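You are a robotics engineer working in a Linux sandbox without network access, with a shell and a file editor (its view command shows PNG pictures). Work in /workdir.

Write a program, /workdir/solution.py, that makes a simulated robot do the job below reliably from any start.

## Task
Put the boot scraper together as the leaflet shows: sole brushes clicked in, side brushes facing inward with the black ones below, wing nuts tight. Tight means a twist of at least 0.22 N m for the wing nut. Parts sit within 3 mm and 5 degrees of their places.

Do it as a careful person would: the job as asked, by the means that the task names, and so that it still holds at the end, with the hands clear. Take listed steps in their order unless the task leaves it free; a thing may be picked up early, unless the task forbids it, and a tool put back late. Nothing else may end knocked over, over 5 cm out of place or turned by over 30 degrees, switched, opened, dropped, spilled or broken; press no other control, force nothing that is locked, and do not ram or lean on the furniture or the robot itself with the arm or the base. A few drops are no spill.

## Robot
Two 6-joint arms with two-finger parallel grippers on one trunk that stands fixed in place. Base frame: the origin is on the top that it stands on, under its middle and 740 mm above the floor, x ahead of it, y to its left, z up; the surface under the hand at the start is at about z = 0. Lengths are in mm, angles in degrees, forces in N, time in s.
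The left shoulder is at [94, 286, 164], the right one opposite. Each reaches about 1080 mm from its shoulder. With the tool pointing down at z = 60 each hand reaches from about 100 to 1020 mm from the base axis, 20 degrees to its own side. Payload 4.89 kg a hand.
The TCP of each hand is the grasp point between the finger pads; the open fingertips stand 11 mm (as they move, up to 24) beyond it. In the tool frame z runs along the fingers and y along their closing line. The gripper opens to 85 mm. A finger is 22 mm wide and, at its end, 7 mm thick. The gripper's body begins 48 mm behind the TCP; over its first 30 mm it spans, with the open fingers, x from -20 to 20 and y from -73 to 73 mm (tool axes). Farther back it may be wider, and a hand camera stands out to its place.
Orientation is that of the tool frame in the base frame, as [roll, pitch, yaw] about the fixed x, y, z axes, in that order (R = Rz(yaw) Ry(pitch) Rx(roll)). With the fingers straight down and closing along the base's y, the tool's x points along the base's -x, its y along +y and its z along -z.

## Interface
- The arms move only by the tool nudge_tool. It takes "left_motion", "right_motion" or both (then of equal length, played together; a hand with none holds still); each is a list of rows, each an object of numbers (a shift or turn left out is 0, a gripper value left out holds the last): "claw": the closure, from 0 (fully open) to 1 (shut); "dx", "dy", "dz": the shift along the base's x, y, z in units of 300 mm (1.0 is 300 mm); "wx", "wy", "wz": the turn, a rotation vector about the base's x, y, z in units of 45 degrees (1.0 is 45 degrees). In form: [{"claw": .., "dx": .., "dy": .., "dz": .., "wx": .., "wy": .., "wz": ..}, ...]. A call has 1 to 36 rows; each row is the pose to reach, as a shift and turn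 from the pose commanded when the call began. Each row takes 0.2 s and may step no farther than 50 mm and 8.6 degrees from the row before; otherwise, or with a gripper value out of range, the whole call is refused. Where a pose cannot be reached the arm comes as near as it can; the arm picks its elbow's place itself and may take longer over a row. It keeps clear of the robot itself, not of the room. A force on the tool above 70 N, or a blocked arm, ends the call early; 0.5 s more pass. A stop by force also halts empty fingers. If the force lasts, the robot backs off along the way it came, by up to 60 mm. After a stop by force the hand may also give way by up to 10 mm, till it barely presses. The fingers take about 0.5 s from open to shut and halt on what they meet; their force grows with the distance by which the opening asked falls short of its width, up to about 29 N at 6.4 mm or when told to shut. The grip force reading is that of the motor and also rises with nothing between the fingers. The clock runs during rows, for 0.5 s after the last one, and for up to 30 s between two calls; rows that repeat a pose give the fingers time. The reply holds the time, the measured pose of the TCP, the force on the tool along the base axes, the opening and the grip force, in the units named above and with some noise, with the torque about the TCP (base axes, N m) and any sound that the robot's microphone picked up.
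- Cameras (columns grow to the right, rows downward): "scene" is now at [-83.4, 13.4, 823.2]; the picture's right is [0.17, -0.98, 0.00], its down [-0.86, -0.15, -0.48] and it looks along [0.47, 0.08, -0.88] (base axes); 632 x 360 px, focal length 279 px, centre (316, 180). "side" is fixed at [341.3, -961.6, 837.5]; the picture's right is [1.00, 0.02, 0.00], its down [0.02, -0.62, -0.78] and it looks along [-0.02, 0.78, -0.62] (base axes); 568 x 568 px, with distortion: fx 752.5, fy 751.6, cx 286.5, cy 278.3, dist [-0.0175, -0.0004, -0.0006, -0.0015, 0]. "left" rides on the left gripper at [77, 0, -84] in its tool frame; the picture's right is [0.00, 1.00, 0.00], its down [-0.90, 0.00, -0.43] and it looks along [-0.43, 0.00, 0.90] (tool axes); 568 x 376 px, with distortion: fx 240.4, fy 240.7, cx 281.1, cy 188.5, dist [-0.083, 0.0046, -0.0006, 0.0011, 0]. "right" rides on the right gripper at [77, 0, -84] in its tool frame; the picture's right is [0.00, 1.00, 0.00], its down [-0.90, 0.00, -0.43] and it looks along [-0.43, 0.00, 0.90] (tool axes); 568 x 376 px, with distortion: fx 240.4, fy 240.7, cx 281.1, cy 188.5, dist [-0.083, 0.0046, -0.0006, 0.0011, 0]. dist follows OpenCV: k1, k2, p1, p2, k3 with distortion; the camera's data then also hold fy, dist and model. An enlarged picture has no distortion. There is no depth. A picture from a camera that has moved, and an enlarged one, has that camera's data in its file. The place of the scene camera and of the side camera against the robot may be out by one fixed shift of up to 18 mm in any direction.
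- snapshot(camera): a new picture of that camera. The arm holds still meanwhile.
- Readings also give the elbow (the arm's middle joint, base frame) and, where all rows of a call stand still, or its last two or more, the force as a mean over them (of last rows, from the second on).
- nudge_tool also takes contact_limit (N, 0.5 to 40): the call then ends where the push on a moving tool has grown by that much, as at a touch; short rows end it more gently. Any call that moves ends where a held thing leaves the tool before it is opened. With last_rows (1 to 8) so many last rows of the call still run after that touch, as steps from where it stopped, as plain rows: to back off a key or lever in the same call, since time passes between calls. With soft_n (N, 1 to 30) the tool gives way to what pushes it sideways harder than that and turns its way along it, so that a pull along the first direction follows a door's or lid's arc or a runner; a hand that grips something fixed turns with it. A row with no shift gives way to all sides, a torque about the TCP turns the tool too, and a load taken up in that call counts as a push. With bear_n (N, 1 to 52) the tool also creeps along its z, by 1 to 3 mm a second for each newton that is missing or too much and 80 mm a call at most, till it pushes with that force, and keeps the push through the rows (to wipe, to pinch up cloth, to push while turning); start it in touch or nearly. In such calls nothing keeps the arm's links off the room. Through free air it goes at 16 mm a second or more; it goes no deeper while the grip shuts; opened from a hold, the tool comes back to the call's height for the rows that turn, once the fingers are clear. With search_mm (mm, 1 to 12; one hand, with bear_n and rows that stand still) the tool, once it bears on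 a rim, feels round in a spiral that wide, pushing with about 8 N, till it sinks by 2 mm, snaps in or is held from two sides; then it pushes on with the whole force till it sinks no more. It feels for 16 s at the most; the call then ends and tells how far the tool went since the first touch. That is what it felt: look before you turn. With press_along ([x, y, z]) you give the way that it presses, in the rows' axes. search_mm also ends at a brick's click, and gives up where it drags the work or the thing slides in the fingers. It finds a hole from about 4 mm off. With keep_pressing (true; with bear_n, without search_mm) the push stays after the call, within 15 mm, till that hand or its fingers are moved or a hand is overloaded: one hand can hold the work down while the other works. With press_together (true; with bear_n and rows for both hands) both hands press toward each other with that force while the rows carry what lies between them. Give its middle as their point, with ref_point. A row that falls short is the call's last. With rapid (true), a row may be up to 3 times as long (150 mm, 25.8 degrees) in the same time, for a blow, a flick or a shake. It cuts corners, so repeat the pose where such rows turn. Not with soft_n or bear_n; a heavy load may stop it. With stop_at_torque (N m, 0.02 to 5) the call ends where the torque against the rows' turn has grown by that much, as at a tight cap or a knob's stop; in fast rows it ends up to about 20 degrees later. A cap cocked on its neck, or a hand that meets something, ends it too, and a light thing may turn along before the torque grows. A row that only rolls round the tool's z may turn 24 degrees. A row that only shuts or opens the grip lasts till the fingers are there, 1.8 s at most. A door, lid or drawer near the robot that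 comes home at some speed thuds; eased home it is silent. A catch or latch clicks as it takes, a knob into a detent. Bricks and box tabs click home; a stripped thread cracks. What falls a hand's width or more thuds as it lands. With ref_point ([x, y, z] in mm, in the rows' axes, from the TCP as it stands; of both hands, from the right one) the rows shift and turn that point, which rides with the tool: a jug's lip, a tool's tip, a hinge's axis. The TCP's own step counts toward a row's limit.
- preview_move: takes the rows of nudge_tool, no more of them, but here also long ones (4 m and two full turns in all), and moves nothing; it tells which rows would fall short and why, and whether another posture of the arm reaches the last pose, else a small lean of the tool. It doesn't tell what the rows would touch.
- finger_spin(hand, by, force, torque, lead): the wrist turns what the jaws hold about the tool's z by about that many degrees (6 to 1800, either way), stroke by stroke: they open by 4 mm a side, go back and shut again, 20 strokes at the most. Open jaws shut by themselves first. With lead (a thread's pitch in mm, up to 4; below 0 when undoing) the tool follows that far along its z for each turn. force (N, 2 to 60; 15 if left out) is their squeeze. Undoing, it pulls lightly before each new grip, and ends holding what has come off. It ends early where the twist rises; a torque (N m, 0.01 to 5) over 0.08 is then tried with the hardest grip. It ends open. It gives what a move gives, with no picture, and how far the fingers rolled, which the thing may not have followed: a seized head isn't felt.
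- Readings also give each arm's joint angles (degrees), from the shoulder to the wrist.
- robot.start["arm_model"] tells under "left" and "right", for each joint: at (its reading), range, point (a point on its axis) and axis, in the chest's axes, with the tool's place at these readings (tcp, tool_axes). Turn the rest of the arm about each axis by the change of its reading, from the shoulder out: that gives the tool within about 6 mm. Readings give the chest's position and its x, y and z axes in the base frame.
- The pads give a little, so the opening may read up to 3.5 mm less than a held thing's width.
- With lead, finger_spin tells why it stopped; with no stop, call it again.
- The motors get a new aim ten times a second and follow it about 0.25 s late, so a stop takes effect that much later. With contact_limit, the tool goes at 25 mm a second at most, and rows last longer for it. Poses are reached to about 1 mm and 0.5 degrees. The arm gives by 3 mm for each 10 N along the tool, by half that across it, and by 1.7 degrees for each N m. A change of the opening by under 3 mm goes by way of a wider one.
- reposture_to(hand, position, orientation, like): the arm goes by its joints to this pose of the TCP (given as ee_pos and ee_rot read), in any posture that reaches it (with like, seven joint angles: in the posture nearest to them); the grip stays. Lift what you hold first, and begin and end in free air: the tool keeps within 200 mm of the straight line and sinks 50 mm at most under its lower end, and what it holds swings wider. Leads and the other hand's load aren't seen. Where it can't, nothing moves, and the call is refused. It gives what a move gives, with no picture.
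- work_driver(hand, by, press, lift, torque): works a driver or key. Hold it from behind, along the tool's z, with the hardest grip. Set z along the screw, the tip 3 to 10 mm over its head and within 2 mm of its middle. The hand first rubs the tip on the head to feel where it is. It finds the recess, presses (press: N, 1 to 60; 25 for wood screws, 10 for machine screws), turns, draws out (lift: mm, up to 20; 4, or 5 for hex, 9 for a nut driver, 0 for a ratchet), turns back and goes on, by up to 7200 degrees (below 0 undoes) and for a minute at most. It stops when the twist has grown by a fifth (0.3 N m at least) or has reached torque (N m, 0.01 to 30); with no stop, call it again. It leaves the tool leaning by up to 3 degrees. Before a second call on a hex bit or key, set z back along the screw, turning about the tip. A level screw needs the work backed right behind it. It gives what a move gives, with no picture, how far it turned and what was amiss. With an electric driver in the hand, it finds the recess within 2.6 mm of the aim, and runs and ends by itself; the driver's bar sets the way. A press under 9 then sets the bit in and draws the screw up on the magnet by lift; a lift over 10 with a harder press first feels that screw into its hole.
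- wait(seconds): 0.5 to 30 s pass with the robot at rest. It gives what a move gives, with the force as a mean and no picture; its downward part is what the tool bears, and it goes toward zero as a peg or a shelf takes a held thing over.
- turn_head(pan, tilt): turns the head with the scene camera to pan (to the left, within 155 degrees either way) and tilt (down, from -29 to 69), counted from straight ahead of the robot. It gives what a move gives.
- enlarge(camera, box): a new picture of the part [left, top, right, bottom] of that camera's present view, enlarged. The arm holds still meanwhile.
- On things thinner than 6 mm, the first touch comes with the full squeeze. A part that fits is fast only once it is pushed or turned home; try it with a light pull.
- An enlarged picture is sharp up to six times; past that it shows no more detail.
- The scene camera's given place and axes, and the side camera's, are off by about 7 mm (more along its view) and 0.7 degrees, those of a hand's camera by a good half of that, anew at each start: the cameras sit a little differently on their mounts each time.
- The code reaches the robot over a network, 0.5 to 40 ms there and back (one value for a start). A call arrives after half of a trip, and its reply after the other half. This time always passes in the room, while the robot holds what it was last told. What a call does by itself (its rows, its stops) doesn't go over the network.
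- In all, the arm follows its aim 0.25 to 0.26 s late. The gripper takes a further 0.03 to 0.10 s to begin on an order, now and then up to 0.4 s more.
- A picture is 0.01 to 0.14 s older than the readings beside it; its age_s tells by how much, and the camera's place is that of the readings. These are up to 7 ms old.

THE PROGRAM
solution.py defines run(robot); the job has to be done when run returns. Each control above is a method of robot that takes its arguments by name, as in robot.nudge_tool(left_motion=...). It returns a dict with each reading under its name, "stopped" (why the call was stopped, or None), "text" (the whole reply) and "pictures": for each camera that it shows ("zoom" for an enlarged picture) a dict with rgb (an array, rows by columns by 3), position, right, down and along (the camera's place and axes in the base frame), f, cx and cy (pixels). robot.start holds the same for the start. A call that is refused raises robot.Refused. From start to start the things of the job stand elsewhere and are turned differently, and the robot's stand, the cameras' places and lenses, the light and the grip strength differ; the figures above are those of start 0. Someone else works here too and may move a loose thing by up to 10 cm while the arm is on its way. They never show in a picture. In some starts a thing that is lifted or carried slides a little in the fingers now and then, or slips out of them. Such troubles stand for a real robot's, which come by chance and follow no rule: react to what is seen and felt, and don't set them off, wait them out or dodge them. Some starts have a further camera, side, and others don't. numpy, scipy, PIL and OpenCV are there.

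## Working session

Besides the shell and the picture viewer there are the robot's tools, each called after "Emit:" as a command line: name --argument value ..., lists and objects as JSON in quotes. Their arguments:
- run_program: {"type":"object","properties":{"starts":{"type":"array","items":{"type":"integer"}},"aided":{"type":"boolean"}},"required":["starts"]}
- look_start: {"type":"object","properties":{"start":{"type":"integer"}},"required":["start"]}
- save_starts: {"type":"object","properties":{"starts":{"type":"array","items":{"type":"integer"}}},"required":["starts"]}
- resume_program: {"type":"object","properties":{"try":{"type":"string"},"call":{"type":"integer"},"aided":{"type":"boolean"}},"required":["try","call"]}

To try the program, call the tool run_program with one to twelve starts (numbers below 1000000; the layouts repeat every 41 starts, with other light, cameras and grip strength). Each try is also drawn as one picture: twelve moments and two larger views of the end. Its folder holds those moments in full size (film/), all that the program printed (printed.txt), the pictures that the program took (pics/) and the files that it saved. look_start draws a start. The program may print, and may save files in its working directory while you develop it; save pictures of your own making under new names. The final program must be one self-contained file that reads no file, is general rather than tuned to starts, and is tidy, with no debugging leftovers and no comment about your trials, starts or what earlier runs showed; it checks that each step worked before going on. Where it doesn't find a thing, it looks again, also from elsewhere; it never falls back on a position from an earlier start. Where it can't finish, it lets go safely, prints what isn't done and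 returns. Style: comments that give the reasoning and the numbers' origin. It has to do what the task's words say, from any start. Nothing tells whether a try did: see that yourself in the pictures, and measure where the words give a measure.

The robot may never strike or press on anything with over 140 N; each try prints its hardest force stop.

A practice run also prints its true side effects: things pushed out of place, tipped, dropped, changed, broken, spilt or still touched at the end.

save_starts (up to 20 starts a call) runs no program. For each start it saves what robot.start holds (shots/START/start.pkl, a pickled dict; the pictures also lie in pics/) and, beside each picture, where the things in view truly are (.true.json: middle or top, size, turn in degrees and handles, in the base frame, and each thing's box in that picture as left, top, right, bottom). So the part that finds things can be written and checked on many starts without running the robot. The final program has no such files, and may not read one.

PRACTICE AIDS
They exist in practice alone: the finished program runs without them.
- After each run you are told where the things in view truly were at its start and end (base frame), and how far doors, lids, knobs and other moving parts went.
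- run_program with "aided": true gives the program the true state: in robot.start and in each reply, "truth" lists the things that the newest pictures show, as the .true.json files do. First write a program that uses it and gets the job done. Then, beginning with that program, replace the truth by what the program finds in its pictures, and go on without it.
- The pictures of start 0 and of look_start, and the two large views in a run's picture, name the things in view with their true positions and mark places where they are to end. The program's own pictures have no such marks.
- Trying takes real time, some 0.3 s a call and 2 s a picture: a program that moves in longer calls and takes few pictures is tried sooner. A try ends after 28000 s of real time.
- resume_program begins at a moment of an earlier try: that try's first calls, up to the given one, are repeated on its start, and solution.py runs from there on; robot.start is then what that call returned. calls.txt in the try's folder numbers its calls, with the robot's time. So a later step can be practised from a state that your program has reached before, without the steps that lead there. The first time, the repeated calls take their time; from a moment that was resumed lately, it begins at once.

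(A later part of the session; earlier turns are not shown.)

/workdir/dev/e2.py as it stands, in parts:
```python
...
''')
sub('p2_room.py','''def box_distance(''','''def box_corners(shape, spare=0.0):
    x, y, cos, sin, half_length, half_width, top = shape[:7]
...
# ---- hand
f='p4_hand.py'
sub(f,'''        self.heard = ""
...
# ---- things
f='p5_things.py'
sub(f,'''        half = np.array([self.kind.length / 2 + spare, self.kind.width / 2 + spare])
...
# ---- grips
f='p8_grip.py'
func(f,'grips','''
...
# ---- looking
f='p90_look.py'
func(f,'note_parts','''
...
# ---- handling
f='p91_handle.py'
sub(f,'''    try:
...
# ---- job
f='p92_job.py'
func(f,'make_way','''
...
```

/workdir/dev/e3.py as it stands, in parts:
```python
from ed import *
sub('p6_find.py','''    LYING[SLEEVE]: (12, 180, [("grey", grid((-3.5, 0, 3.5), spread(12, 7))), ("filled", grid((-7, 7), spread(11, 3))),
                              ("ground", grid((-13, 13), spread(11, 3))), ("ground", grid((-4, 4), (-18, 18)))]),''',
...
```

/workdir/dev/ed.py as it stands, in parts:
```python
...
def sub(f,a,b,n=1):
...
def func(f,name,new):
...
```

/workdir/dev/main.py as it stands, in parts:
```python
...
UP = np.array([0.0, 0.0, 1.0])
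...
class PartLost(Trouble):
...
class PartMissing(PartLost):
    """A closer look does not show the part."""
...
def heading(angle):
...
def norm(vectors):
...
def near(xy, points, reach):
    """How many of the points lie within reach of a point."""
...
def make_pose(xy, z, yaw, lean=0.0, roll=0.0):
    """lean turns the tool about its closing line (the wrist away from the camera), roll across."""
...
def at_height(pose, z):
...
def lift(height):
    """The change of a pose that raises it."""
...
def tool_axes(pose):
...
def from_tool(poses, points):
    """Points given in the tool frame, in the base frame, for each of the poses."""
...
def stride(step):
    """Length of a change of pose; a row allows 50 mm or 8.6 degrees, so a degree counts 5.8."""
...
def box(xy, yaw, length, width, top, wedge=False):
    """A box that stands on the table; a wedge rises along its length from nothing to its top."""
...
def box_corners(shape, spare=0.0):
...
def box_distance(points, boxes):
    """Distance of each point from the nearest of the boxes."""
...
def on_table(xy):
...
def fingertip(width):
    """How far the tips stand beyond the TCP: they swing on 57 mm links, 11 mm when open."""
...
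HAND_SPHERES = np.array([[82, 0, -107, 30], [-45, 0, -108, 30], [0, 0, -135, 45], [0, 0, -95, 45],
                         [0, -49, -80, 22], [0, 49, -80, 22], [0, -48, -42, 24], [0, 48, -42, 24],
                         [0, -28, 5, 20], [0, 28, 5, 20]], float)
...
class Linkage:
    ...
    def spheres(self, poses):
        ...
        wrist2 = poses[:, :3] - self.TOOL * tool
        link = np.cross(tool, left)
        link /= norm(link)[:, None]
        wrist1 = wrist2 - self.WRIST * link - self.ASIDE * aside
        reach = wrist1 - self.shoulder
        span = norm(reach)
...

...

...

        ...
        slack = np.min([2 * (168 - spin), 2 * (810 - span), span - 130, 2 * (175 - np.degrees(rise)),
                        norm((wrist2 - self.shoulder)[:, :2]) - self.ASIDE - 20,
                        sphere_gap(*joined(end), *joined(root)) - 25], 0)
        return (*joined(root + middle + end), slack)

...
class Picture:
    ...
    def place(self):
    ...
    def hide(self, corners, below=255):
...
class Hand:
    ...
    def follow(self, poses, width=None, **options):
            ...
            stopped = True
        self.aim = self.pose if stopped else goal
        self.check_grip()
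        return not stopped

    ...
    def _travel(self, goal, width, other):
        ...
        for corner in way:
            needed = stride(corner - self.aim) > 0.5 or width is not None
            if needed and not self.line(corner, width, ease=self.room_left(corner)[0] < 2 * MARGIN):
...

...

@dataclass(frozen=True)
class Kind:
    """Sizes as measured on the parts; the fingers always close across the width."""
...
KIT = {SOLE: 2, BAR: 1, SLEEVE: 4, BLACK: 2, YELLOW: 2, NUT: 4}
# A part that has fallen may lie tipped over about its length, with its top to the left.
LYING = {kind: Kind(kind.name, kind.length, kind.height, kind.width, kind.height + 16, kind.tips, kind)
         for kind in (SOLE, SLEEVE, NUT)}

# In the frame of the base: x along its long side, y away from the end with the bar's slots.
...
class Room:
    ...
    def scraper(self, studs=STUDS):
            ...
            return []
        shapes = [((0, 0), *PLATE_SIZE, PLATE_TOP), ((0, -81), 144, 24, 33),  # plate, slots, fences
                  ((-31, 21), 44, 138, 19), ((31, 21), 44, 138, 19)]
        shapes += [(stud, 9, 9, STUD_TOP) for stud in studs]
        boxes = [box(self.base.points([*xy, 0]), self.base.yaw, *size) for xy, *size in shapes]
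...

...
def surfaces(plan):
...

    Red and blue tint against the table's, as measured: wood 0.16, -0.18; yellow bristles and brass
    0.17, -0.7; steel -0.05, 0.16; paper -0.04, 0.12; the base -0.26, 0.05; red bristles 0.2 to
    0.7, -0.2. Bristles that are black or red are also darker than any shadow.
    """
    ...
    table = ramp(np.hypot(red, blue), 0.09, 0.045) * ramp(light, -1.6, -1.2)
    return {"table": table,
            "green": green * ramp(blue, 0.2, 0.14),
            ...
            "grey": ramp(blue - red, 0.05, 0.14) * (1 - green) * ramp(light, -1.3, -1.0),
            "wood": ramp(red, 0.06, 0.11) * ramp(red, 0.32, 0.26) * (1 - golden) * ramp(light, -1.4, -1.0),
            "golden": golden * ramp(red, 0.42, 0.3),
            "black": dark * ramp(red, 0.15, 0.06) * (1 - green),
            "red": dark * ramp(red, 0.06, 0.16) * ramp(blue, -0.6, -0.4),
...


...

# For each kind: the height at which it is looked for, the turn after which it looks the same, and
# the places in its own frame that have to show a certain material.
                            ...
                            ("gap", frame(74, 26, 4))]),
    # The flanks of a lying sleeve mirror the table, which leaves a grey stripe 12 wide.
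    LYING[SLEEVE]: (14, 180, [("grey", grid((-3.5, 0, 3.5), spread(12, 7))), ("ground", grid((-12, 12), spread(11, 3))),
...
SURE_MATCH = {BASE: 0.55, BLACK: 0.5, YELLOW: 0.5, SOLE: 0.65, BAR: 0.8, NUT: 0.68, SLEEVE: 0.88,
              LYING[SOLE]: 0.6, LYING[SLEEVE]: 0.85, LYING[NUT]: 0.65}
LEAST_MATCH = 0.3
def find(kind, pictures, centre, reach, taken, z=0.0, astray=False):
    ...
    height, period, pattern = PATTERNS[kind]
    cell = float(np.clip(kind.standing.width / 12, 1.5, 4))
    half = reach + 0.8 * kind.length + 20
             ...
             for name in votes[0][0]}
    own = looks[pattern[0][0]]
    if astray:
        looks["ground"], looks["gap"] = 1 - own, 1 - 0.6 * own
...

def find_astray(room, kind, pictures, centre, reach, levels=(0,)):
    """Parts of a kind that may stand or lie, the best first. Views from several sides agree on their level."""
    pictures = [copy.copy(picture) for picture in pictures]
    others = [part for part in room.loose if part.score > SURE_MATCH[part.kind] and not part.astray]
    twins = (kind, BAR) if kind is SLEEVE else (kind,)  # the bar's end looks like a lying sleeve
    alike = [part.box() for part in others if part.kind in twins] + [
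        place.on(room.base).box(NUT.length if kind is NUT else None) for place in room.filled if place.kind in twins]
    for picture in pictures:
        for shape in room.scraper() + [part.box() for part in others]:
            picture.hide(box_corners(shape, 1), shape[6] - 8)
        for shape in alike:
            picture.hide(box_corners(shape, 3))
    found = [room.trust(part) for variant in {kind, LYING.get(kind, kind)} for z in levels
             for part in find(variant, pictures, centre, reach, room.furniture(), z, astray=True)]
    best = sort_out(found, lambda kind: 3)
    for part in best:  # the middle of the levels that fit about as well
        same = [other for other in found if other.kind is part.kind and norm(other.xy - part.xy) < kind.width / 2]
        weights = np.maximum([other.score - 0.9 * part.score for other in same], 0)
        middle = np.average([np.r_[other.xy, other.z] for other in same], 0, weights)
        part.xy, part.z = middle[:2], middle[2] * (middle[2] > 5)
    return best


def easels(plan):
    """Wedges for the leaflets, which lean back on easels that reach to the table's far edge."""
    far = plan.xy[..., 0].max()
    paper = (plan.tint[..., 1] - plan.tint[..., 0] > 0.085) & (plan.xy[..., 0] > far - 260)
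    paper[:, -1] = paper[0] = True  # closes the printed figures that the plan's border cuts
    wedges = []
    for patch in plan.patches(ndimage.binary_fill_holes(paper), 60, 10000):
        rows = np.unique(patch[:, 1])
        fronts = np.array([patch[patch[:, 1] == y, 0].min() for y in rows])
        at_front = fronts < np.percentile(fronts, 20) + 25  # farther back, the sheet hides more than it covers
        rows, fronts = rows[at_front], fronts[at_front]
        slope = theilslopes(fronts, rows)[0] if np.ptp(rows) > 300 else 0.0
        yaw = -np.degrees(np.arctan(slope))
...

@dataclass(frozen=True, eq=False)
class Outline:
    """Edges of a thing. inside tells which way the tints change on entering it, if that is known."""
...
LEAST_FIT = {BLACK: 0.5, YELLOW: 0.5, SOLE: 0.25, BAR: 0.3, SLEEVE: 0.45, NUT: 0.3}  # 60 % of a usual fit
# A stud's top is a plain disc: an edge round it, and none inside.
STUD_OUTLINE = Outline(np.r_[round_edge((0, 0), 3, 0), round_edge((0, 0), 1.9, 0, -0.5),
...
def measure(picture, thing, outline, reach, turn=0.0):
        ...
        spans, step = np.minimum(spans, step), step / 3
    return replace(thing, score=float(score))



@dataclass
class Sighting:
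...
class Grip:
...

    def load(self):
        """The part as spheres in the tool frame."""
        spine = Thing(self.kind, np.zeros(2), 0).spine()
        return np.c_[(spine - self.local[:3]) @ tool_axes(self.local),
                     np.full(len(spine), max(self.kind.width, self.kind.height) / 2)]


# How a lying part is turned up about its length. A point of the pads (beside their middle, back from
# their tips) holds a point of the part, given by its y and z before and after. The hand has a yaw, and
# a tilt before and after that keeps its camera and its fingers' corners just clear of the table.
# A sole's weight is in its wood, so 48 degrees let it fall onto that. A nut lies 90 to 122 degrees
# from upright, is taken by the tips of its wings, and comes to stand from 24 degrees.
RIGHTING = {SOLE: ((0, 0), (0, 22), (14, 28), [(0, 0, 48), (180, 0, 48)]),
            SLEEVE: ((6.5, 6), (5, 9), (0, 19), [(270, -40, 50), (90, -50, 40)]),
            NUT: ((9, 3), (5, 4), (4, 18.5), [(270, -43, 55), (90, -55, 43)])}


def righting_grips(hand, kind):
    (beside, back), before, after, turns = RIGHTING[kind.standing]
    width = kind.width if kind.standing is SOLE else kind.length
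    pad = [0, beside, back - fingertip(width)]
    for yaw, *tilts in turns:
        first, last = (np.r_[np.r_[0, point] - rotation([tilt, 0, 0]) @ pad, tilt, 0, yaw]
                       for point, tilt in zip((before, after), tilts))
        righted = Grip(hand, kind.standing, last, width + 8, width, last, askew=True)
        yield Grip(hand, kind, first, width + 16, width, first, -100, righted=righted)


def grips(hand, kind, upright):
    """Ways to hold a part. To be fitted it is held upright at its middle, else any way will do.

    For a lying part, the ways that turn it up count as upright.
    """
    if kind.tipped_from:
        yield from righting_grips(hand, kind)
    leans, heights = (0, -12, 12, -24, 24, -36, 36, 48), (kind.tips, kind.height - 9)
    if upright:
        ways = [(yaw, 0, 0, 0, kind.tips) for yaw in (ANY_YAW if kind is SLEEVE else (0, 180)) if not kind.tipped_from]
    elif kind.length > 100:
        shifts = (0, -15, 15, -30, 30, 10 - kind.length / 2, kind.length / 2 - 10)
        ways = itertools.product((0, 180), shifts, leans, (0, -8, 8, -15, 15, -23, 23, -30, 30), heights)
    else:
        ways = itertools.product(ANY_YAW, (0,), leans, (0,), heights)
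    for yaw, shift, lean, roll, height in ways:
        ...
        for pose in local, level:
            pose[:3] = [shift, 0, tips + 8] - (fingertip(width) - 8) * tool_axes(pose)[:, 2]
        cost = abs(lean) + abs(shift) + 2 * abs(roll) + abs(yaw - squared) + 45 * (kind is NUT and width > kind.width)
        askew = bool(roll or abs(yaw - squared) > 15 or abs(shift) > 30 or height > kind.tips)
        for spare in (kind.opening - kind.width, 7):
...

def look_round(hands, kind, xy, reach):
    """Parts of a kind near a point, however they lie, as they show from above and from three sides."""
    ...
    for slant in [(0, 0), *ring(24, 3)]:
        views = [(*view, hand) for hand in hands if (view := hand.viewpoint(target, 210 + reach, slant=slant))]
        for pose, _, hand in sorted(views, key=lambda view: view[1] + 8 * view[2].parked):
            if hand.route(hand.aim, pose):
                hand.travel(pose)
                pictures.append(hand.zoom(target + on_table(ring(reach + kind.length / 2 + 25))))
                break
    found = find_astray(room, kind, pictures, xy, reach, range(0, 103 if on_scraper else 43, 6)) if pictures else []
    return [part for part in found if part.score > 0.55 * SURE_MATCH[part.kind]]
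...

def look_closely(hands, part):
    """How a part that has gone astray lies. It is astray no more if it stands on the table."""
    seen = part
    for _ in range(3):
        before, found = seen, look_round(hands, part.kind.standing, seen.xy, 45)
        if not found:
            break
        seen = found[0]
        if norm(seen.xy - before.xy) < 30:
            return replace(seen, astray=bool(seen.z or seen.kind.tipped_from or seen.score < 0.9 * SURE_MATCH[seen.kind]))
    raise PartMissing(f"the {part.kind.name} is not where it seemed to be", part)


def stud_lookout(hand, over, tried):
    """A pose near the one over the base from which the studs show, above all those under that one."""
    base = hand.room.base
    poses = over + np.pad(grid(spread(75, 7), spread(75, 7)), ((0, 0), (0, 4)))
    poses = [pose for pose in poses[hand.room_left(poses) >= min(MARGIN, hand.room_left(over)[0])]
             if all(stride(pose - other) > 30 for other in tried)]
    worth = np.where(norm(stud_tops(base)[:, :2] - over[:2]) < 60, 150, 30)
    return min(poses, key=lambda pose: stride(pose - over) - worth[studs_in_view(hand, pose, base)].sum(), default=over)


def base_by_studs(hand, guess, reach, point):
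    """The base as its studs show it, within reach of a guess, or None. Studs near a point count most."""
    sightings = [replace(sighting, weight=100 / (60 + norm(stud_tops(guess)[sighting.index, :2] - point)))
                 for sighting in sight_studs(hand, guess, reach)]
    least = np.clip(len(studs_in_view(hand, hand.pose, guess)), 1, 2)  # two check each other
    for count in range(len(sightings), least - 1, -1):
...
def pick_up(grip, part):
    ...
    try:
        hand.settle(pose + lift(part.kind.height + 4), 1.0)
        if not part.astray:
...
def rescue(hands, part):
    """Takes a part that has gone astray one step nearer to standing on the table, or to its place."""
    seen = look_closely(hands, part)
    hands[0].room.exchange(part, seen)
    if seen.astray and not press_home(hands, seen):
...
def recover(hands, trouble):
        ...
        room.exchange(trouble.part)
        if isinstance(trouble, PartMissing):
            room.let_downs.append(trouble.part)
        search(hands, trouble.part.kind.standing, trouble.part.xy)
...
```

```bash
cd /workdir; cp -r src src_023; cd dev; cat > e4.py <<'EOF'
from ed import *
# --- aim
sub('p4_hand.py','''        self.aim = self.pose if stopped else goal
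''','''        # The commanded pose drifts off the sum of the rows; where nothing pushes, the reading tells it.
        self.aim = self.pose if stopped or norm(self.force) < 4 else goal
''')
sub('p4_hand.py','stride(corner - self.aim) > 0.5','stride(corner - self.aim) > 4')
sub('p2_room.py','''        link = np.cross(tool, left)
        link /= norm(link)[:, None]
''','''        link = np.cross(tool, left)
        bent = np.degrees(np.arcsin(np.minimum(norm(link), 1)))  # near 0, two joints of the wrist line up
        link /= norm(link)[:, None]
''')
sub('p2_room.py','''                        norm((wrist2 - self.shoulder)[:, :2]) - self.ASIDE - 20,
''','''                        2 * (bent - 25), norm((wrist2 - self.shoulder)[:, :2]) - self.ASIDE - 20,
''')
# --- kinds
sub('p5_things.py','''@dataclass(frozen=True)
class Kind:''','''@dataclass(frozen=True, eq=False)
class Kind:''')
sub('p5_things.py','''# A part that has fallen may lie tipped over about its length, with its top to the left.
LYING = {kind: Kind(kind.name, kind.length, kind.height, kind.width, kind.height + 16, kind.tips, kind)
         for kind in (SOLE, SLEEVE, NUT)}
''','''# A part that has fallen may lie tipped over about its length, with its top to the left. For a side
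# brush that means standing on its back. On its way up again the bar stands on end, its top edge ahead.
LYING = {kind: Kind(kind.name, kind.length, kind.height, kind.width, kind.height + 16, 2.0 if kind is BAR else kind.tips, kind)
         for kind in KIT}
UPSIDE_DOWN = {kind: replace(kind, tipped_from=kind) for kind in (SOLE, NUT)}
BAR_ON_END = Kind(BAR.name, BAR.height, BAR.width, BAR.length, BAR.opening, 110.0, BAR)
''')
sub('p5_things.py','''        shapes = [((0, 0), *PLATE_SIZE, PLATE_TOP), ((0, -81), 144, 24, 33),  # plate, slots, fences
                  ((-31, 21), 44, 138, 19), ((31, 21), 44, 138, 19)]
''','''        shapes = [((0, 0), *PLATE_SIZE, PLATE_TOP)]
        for side in (-1, 1):  # the bar's slots, and the fences round the sole brushes
            shapes += [((side * 61, -81), 22, 24, 33), ((side * 31, 21), 44, 138, 19)]
''')
# --- finding
sub('p6_find.py','''    Red and blue tint against the table's, as measured: wood 0.16, -0.18; yellow bristles and brass
    0.17, -0.7; steel -0.05, 0.16; paper -0.04, 0.12; the base -0.26, 0.05; red bristles 0.2 to
    0.7, -0.2. Bristles that are black or red are also darker than any shadow.''',
'''    Red and blue tint against the table's, as measured: wood 0.16, -0.18; yellow bristles 0.13, -0.6;
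    brass 0.2, -0.75; steel -0.05, 0.16; paper -0.04, 0.12; the base -0.26, 0.05; red bristles 0.2 to
    0.7, -0.2. Bristles that are black or red are also darker than any shadow.''')
sub('p6_find.py','''    return {"table": table,''','''    wood = ramp(red, 0.06, 0.11) * ramp(red, 0.32, 0.26) * (1 - golden) * ramp(light, -1.4, -1.0)
    return {"table": table,''')
sub('p6_find.py','''            "wood": ramp(red, 0.06, 0.11) * ramp(red, 0.32, 0.26) * (1 - golden) * ramp(light, -1.4, -1.0),
            "golden": golden * ramp(red, 0.42, 0.3),
''','''            "wood": wood,
            "woodless": 1 - 0.7 * wood,
            "golden": golden * ramp(red, 0.42, 0.3),
            "brass": golden * ramp(red, 0.42, 0.3) * ramp(red, 0.12, 0.17),
''')
sub('p6_find.py','''# For each kind: the height''','''def upturned_brush_pattern(bristles):
    return 46, 180, [(bristles, grid(spread(68, 9), (-6, 0, 6))), ("gap", frame(86, 21, 4)),
                     ("woodless", grid(spread(60, 5), (-24, -32))), ("woodless", grid(spread(60, 5), (24, 32)))]


# For each kind: the height''')
sub('p6_find.py','''    # The flanks of a lying sleeve''','''    UPSIDE_DOWN[SOLE]: (36, 180, [("wood", grid(spread(58, 9), (-14, 0, 14))), ("gap", frame(72, 24, 4))]),
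    LYING[BLACK]: upturned_brush_pattern("black"),
    LYING[YELLOW]: upturned_brush_pattern("golden"),
    LYING[BAR]: (12, 180, [("grey", grid(spread(60, 9), (-17, -6, 6, 17))), ("ground", grid(spread(55, 5), (-26,))),
                           ("ground", grid(spread(55, 5), (26,))), ("ground", grid((-70, 70), (-12, 12)))]),
    # The flanks of a lying sleeve''')
sub('p6_find.py','''              LYING[SOLE]: 0.6, LYING[SLEEVE]: 0.85, LYING[NUT]: 0.65}''',
'''              LYING[BLACK]: 0.5, LYING[YELLOW]: 0.5, LYING[SOLE]: 0.6, LYING[BAR]: 0.8, LYING[NUT]: 0.65,
              LYING[SLEEVE]: 0.85, UPSIDE_DOWN[SOLE]: 0.65, UPSIDE_DOWN[NUT]: 0.68, BAR_ON_END: 0.8}''')
sub('p6_find.py','np.clip(kind.standing.width / 12, 1.5, 4)','np.clip(min(kind.length, kind.width) / 12, 1.5, 4)')
sub('p6_find.py','''    own = looks[pattern[0][0]]
''','''    if kind.standing is NUT and z > 60:  # up there it has to stand out from the yellow bristles
        looks["golden"] = looks["brass"]
    own = looks[pattern[0][0]]
''')
func('p6_find.py','find_astray','''
def find_astray(room, kind, pictures, centre, reach, levels=(0,)):
    """Parts of a kind, whichever way up, the best first. Views from several sides agree on their level."""
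    pictures = [copy.copy(picture) for picture in pictures]
    others = [part for part in room.loose if part.score > SURE_MATCH[part.kind] and not part.astray]
    twins = (kind, BAR) if kind is SLEEVE else (kind,)  # the bar's end looks like a lying sleeve
    alike = [part.box() for part in others if part.kind in twins] + [
        place.on(room.base).box(NUT.length if kind is NUT else None) for place in room.filled if place.kind in twins]
    solids = room.scraper(studs=()) + [part.box() for part in others]
    for picture in pictures:
        for shape in room.scraper() + [part.box() for part in others]:
            picture.hide(box_corners(shape, 1), shape[6] - 8)
        for shape in alike:
            picture.hide(box_corners(shape, 3))

    def highest_rest(xy, within):
        """Nothing floats: how high the things near a point reach."""
        tops = [shape[6] for shape in room.scraper() + solids + room.clutter if box_distance(on_table(xy), [shape]) < within]
        return max(tops + [36 * (near(xy, room.foreign, within) > 0)])

    found = []
    for variant, z in itertools.product([variant for variant in PATTERNS if variant.standing is kind], levels):
        half = max(variant.length, variant.width) / 2
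        if z < highest_rest(centre, reach + half) + 6:
            taken = room.furniture() + [shape for shape in solids if shape[6] > z + 10]
            found += [room.trust(part) for part in find(variant, pictures, centre, reach, taken, z, astray=True)
                      if z < highest_rest(part.xy, half) + 6]
    best = sort_out(found, lambda kind: 3)
    for part in best:  # the middle of the levels that fit about as well
        same = [other for other in found if other.kind is part.kind and norm(other.xy - part.xy) < kind.width / 2]
        weights = np.maximum([other.score - 0.9 * part.score for other in same], 0)
        middle = np.average([np.r_[other.xy, other.z] for other in same], 0, weights)
        part.xy, part.z = middle[:2], middle[2] * (middle[2] > 5)
    return best
''')
# --- outlines
sub('p7_fit.py','''# A stud's top is a plain disc''','''# The bar's end face, which narrows toward its top edge.
END_CORNERS = [(-21, 6), (-21, -6), (11, -6), (21, -2.8), (21, 2.8), (11, 6), (-21, 6)]
END_OUTLINE = Outline(np.concatenate([line_edge(start, end, BAR.length, 12)
                                      for start, end in zip(END_CORNERS, END_CORNERS[1:])]), blur=0.3)
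# A stud's top is a plain disc''')
sub('p7_fit.py','''score=float(score))



''','''score=float(score))


''')
# --- grips
s=open('p8_grip.py').read()
a=s.index('    def load(self):'); b=s.index('def grips(hand')
s=s[:a]+'''    def load(self):
        """The part as a row of spheres in the tool frame."""
        sizes = np.array([self.kind.length, self.kind.width, self.kind.height])
        _, thick, long = np.sort(sizes)
        row = np.outer(spread((long - thick) / 2, int(np.ceil(long / thick))), np.eye(3)[sizes.argmax()])
        return np.c_[(row + sizes[2] / 2 * UP - self.local[:3]) @ tool_axes(self.local), np.full(len(row), thick / 2)]


# How a tipped part is turned one step back. For each: how it lies afterwards; a point of the pads
# (toward their lower corner, back from their tips); the point of the part that this holds, before
# and after; and ways for the hand's yaw, lean and roll, before and after, that keep its camera and
# its fingers' corners just clear of the table.
# Brushes fall the rest of the way, from beyond their tipping angle of 45 degrees at most. A lying
# nut is 90 to 122 degrees from upright, is taken by the tips of its wings, and comes to stand from 24.
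# The bar would need a finger under it to be rolled up, so it goes by way of standing on end.
ROLL_OVER = [((0, 0, 0), (0, 0, 48)), ((180, 0, 0), (180, 0, -48))]
RIGHTING = {
    LYING[SOLE]: (SOLE, (0, 0), (0, 0, 22), (0, 14, 28), ROLL_OVER),
    UPSIDE_DOWN[SOLE]: (LYING[SOLE], (0, 0), (0, 0, 22), (0, 14, 28), ROLL_OVER),
    **{LYING[kind]: (kind, (0, 0), (0, 0, 38), (0, -3, 32), [((0, 0, 0), (0, 0, -55)), ((0, 0, 0), (180, 0, 55)),
                                                            ((180, 0, 0), (0, 0, -55)), ((180, 0, 0), (180, 0, 55))])
       for kind in (BLACK, YELLOW)},
    LYING[SLEEVE]: (SLEEVE, (6.5, 6), (0, 5, 9), (0, 0, 19), [((270, -40), (270, 50)), ((90, 50), (90, -40))]),
    LYING[NUT]: (NUT, (9, 3), (0, 5, 4), (0, 4, 18.5), [((270, -43), (270, 55)), ((90, 55), (90, -43))]),
    UPSIDE_DOWN[NUT]: (LYING[NUT], (0, 0), (0, 0, 12), (0, 4, 12), [((0, 0, 0), (0, 0, 30)), ((180, 0, 0), (180, 0, -30))]),
    LYING[BAR]: (BAR_ON_END, (8, 3), (0, 0, 5.7), (0, -0.3, 65),
                 [((yaw, lean), (90, lean + 90)) for yaw in (0, 180) for lean in (-30, -20)]),
    BAR_ON_END: (BAR, (0, 8), (4.5, 0, 75), (-10, 0, 25.5), [((0, lean), (0, lean - 90)) for lean in (60, 70)]),
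}


def righting_grips(hand, kind):
    result, (low, back), before, after, ways = RIGHTING[kind]
    for way in ways:
        yaw, lean = way[0][:2]
        width = kind.length if yaw % 180 else kind.width
        pad = [-np.sign(lean) * low, 0, fingertip(width) - back]
        first, last = (make_pose((0, 0), 0, *turn) for turn in way)
        first[:3], last[:3] = before - tool_axes(first) @ pad, after - tool_axes(last) @ pad
        righted = Grip(hand, result, last, width + 8, width, last, askew=True)
        yield Grip(hand, kind, first, width + 16, width, first, -100, righted=righted)


'''+s[b:]
open('p8_grip.py','w').write(s)
sub('p8_grip.py','''        ways = itertools.product(ANY_YAW, (0,), leans, (0,), heights)''','''        ways = itertools.product(ANY_YAW, (0, -7, 7), leans, (0,), heights)''')
sub('p8_grip.py','''            pose[:3] = [shift, 0, tips + 8] - (fingertip(width) - 8) * tool_axes(pose)[:, 2]''',
'''            pose[:3] = np.r_[shift * heading(pose[5]), tips + 8] - (fingertip(width) - 8) * tool_axes(pose)[:, 2]''')
sub('p8_grip.py','''        askew = bool(roll or abs(yaw - squared) > 15 or abs(shift) > 30 or height > kind.tips)''',
'''        askew = bool(roll or abs(yaw - squared) > 15 or abs(shift) > kind.length / 4 or height > kind.tips)''')
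sub('p8_grip.py','''    For a lying part, the ways that turn it up count as upright.''','''    For a tipped part, the ways that turn it back count as upright.''')
# --- looking
func('p90_look.py','look_closely','''
def look_closely(hands, part):
    """How a part that has gone astray lies. It is astray no more if it stands on the table."""
    room, seen = hands[0].room, part
    for _ in range(3):
        before, found = seen, look_round(hands, part.kind.standing, seen.xy, 45)
        if not found:
            break
        seen = found[0]
        if norm(seen.xy - before.xy) < 30:
            # A nut on its wing tips looks upright, except in the look from close by that it has failed.
            if seen.kind is NUT and not seen.z and near(seen.xy, [other.xy for other in room.let_downs], 6):
                seen = replace(seen, kind=UPSIDE_DOWN[NUT])
            return replace(seen, astray=bool(seen.z or seen.kind.tipped_from or seen.score < 0.9 * SURE_MATCH[seen.kind]))
    raise PartMissing(f"the {part.kind.name} is not where it seemed to be", part)


def look_at_end(hands, bar):
    """The bar as it stands on end. Only from here does it show which of its edges is the top one."""
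    top = bar.points(bar.kind.height * UP)
    if hand := go_to_view(hands, top, 170):
        picture = hand.zoom(top + on_table(ring(40)))
        fits = [measure(picture, replace(bar, yaw=bar.yaw + turn), END_OUTLINE, 8, 8) for turn in (0, 180)]
        seen = max(fits, key=lambda fit: fit.score)
        if seen.score > 0.4:
            return replace(seen, score=1.0)
    raise PartLost("the scraper bar has not stayed standing on end", bar)
''')
sub('p90_look.py','''def look_round(hands''','''def go_to_view(hands, target, distance, slant=(0, 0)):
    """Takes a hand to where its camera has that view of a point. Returns the hand, or None."""
    views = [(*view, hand) for hand in hands if (view := hand.viewpoint(target, distance, slant=slant))]
    for pose, _, hand in sorted(views, key=lambda view: view[1] + 8 * view[2].parked):
        if hand.route(hand.aim, pose):
            hand.travel(pose)
            return hand
    return None


def look_round(hands''')
sub('p90_look.py','''        views = [(*view, hand) for hand in hands if (view := hand.viewpoint(target, 210 + reach, slant=slant))]
        for pose, _, hand in sorted(views, key=lambda view: view[1] + 8 * view[2].parked):
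            if hand.route(hand.aim, pose):
                hand.travel(pose)
                pictures.append(hand.zoom(target + on_table(ring(reach + kind.length / 2 + 25))))
                break
''','''        if hand := go_to_view(hands, target, 210 + reach, slant):
            pictures.append(hand.zoom(target + on_table(ring(reach + kind.length / 2 + 25))))
''')
# --- handling
sub('p91_handle.py','''        hand.settle(pose + lift(part.kind.height + 4), 1.0)''','''        hand.settle(at_height(pose, min(pose[2] + part.kind.height + 4, TRAVEL_Z)), 1.0)''')
sub('p92_job.py','''    seen = look_closely(hands, part)
''','''    seen = look_at_end(hands, part) if part.kind is BAR_ON_END else look_closely(hands, part)
''')
sub('p92_job.py','''        if isinstance(trouble, PartMissing):
''','''        if isinstance(trouble, PartMissing) or (trouble.part.astray and trouble.part.score < SURE_MATCH[trouble.part.kind]):
''')
EOF
python3 e4.py && ./build.sh && python3 -m pyflakes main.py; python3 - <<'EOF'
import sys; sys.path.insert(0,'/workdir/dev')
from util import *; import main as M
np.set_printoptions(precision=1,suppress=True,linewidth=200)
room,H=world(0)
for k in M.RIGHTING:
    for g in M.righting_grips(H[0],k):
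        r=g.righted
        low=lambda q,w:(M.from_tool(q,M.finger_points(w).reshape(-1,3))[:,2].min(),(M.from_tool(q,M.HAND_SPHERES[:6,:3])[:,2]-M.HAND_SPHERES[:6,3]).min())
        c=lambda q:(q.kind.height/2*M.UP-q.local[:3])@M.tool_axes(q.local)
        print(k.name[:8],k.height,g.local,'->',r.local,'low',np.array([*low(g.local,g.width),*low(r.local,r.width),low(r.local,r.opening)[0]]),'centre in tool',c(g),c(r))
EOF
```

```text
sole bru 36 [ 0.  0. 45.  0.  0.  0.] -> [ 0.  -3.1 43.4 48.   0.   0. ] low [22.  95.   9.3 38.5  7.1] centre in tool [ 0.  0. 27.] [  0.  -16.8  19.3]
sole bru 36 [  0.   0.  45.  -0.   0. 180.] -> [ -0.   -3.1  43.4  48.   -0.  180. ] low [22.  95.   9.3 38.5  7.1] centre in tool [ 0.  0. 27.] [ 0.  16.8 19.3]
sole bru 36 [ 0.  0. 45.  0.  0.  0.] -> [ 0.  -3.1 43.4 48.   0.   0. ] low [22.  95.   9.3 38.5  7.1] centre in tool [ 0.  0. 27.] [  0.  -16.8  19.3]
sole bru 36 [  0.   0.  45.  -0.   0. 180.] -> [ -0.   -3.1  43.4  48.   -0.  180. ] low [22.  95.   9.3 38.5  7.1] centre in tool [ 0.  0. 27.] [ 0.  16.8 19.3]
black si 53 [ 0.   0.  61.9  0.   0.   0. ] -> [  0.   16.6  45.7 -55.    0.    0. ] low [ 38.  111.9  14.6  29.5  11.7] centre in tool [ 0.   0.  35.4] [ 0.  17.3 32.4]
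black si 53 [ 0.   0.  61.9  0.   0.   0. ] -> [  0.   16.6  45.7 -55.    0.  180. ] low [ 38.  111.9  14.6  29.5  11.7] centre in tool [ 0.   0.  35.4] [ -0.  -17.3  32.4]
black si 53 [  0.    0.   61.9  -0.    0.  180. ] -> [  0.   16.6  45.7 -55.    0.    0. ] low [ 38.  111.9  14.6  29.5  11.7] centre in tool [ 0.   0.  35.4] [ 0.  17.3 32.4]
black si 53 [  0.    0.   61.9  -0.    0.  180. ] -> [  0.   16.6  45.7 -55.    0.  180. ] low [ 38.  111.9  14.6  29.5  11.7] centre in tool [ 0.   0.  35.4] [ -0.  -17.3  32.4]
yellow s 53 [ 0.   0.  61.9  0.   0.   0. ] -> [  0.   16.6  45.7 -55.    0.    0. ] low [ 38.  111.9  14.6  29.5  11.7] centre in tool [ 0.   0.  35.4] [ 0.  17.3 32.4]
yellow s 53 [ 0.   0.  61.9  0.   0.   0. ] -> [  0.   16.6  45.7 -55.    0.  180. ] low [ 38.  111.9  14.6  29.5  11.7] centre in tool [ 0.   0.  35.4] [ -0.  -17.3  32.4]
yellow s 53 [  0.    0.   61.9  -0.    0.  180. ] -> [  0.   16.6  45.7 -55.    0.    0. ] low [ 38.  111.9  14.6  29.5  11.7] centre in tool [ 0.   0.  35.4] [ 0.  17.3 32.4]
yellow s 53 [  0.    0.   61.9  -0.    0.  180. ] -> [  0.   16.6  45.7 -55.    0.  180. ] low [ 38.  111.9  14.6  29.5  11.7] centre in tool [ 0.   0.  35.4] [ -0.  -17.3  32.4]
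sleeve 18 [  0.   11.8  27.2 -40.    0.  270. ] -> [ -0.  -18.2  25.8  50.   -0.  270. ] low [ 1.5 26.4  1.7 30.7  2. ] centre in tool [ 2.7  0.  21.5] [ 2.7 -0.  21.5]
sleeve 18 [  0.   14.8  25.7 -50.    0.   90. ] -> [ -0.  -16.7  28.8  40.   -0.   90. ] low [ 1.7 30.7  3.2 28.1  3.4] centre in tool [-3.3 -0.  22.1] [-3.3 -0.  22.1]
wing nut 17 [  0.   11.8  24.5 -43.    0.  270. ] -> [ -0.  -17.3  22.4  55.   -0.  270. ] low [ 0.4 16.9  0.4 17.5  1.1] centre in tool [ 2.3  0.  19.8] [ 0.2  0.  21. ]
wing nut 17 [  0.   16.   22.7 -55.    0.   90. ] -> [ -0.  -16.   26.8  43.   -0.   90. ] low [ 0.6 17.8  2.7 19.1  3.5] centre in tool [-2.4 -0.  21.2] [-0.6 -0.  22.8]
wing nut 21 [ 0.   0.  36.3  0.   0.   0. ] -> [ 0.  -8.2 33.1 30.   0.   0. ] low [12.  86.3  4.2 55.8  2.5] centre in tool [ 0.   0.  25.8] [ 0.  -5.2 25.3]
wing nut 21 [  0.    0.   36.3  -0.    0.  180. ] -> [ -0.   -8.2  33.1  30.   -0.  180. ] low [12.  86.3  4.2 55.8  2.5] centre in tool [ 0.   0.  25.8] [ 0.   5.2 25.3]
scraper  12 [ -2.7   0.   26.4  -0.  -30.    0. ] -> [  0.   20.4  67.7 -60.    0.   90. ] low [ 1.6 48.1 47.  52.8 47.7] centre in tool [ 7.8 -0.  19. ] [ 7.9  0.  19. ]
scraper  12 [  0.9   0.   26.6  -0.  -20.    0. ] -> [  0.   20.6  64.1 -70.    0.   90. ] low [ 1.9 69.1 46.1 28.7 46.6] centre in tool [ 7.9 -0.  19. ] [ 7.9  0.  19. ]
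scraper  12 [  2.7  -0.   26.4   0.   30.  180. ] -> [  0.   20.4  67.7 -60.    0.   90. ] low [ 1.6 48.1 47.  52.8 47.7] centre in tool [ 7.8 -0.  19. ] [ 7.9  0.  19. ]
scraper  12 [ -0.9  -0.   26.6   0.   20.  180. ] -> [  0.   20.6  64.1 -70.    0.   90. ] low [ 1.9 69.1 46.1 28.7 46.6] centre in tool [ 7.9 -0.  19. ] [ 7.9  0.  19. ]
scraper  130 [18.7 -0.  83.2  0.  60.   0. ] -> [-18.2   0.   39.7  -0.  -30.    0. ] low [61.5 68.2 13.1 61.3 13.2] centre in tool [-6.4 -0.  25.3] [-6.4  0.  25.3]
scraper  130 [19.9 -0.  80.6  0.  70.   0. ] -> [-15.6   0.   40.9  -0.  -20.    0. ] low [61.9 45.3 14.2 83.4 14.4] centre in tool [-7.9 -0.  24. ] [-7.9  0.  24. ]
python3.13: No module named pyflakes
```

```bash
cd /workdir; ls; ls src dev; wc -l src/*.py; cat dev/build.sh
```

```text
data
dev
pics
runs
shots
solution.py
src
src_020
src_022
src_023
start0
v
dev:
base0.py
base1.py
build.sh
cal.pkl
cal0.pkl
cal1.py
cal2.pkl
cal2.py
cal3.py
cal6.pkl
drop_hooks.py
e1.py
e2.py
e3.py
e4.py
ed.py
kin.py
main.py
main_old.py
mk_rooms.py
rooms.pkl
spy.py
stats.py
stats2.py
sweep.py
t1.py
t10.py
t11.py
t12.py
t13.py
t14.py
t15.py
t16.py
t17.py
t18.py
t19.py
t2.py
t20.py
t21.py
t22.py
t23.py
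t24.py
t25.py
t26.py
t27.py
t28.py
t29.py
t3.py
t30.py
t31.py
t32.py
t33.py
t34.py
t35.py
t36.py
t37.py
t4.py
t5.py
t6.py
t7.py
t8.py
t9.py
tail_collect.py
tail_drop.py
tail_log.py
tail_prev.py
tail_rescue.py
tr.sh
util.py

src:
p0_head.py
p1_geom.py
p2_room.py
p3_picture.py
p4_hand.py
p5_things.py
p6_find.py
p7_fit.py
p8_grip.py
p90_look.py
p91_handle.py
p92_job.py
    19 src/p0_head.py
    91 src/p1_geom.py
   116 src/p2_room.py
   139 src/p3_picture.py
   317 src/p4_hand.py
   149 src/p5_things.py
   231 src/p6_find.py
   142 src/p7_fit.py
   229 src/p8_grip.py
   275 src/p90_look.py
   323 src/p91_handle.py
   109 src/p92_job.py
  2140 total
#!/bin/bash
# usage: build.sh [tail.py]
cd /workdir/src; cat p[0-9]*.py > /workdir/dev/main.py
cp /workdir/dev/main.py /workdir/solution.py
if [ -n "$1" ]; then cat /workdir/dev/$1 >> /workdir/solution.py; fi
```

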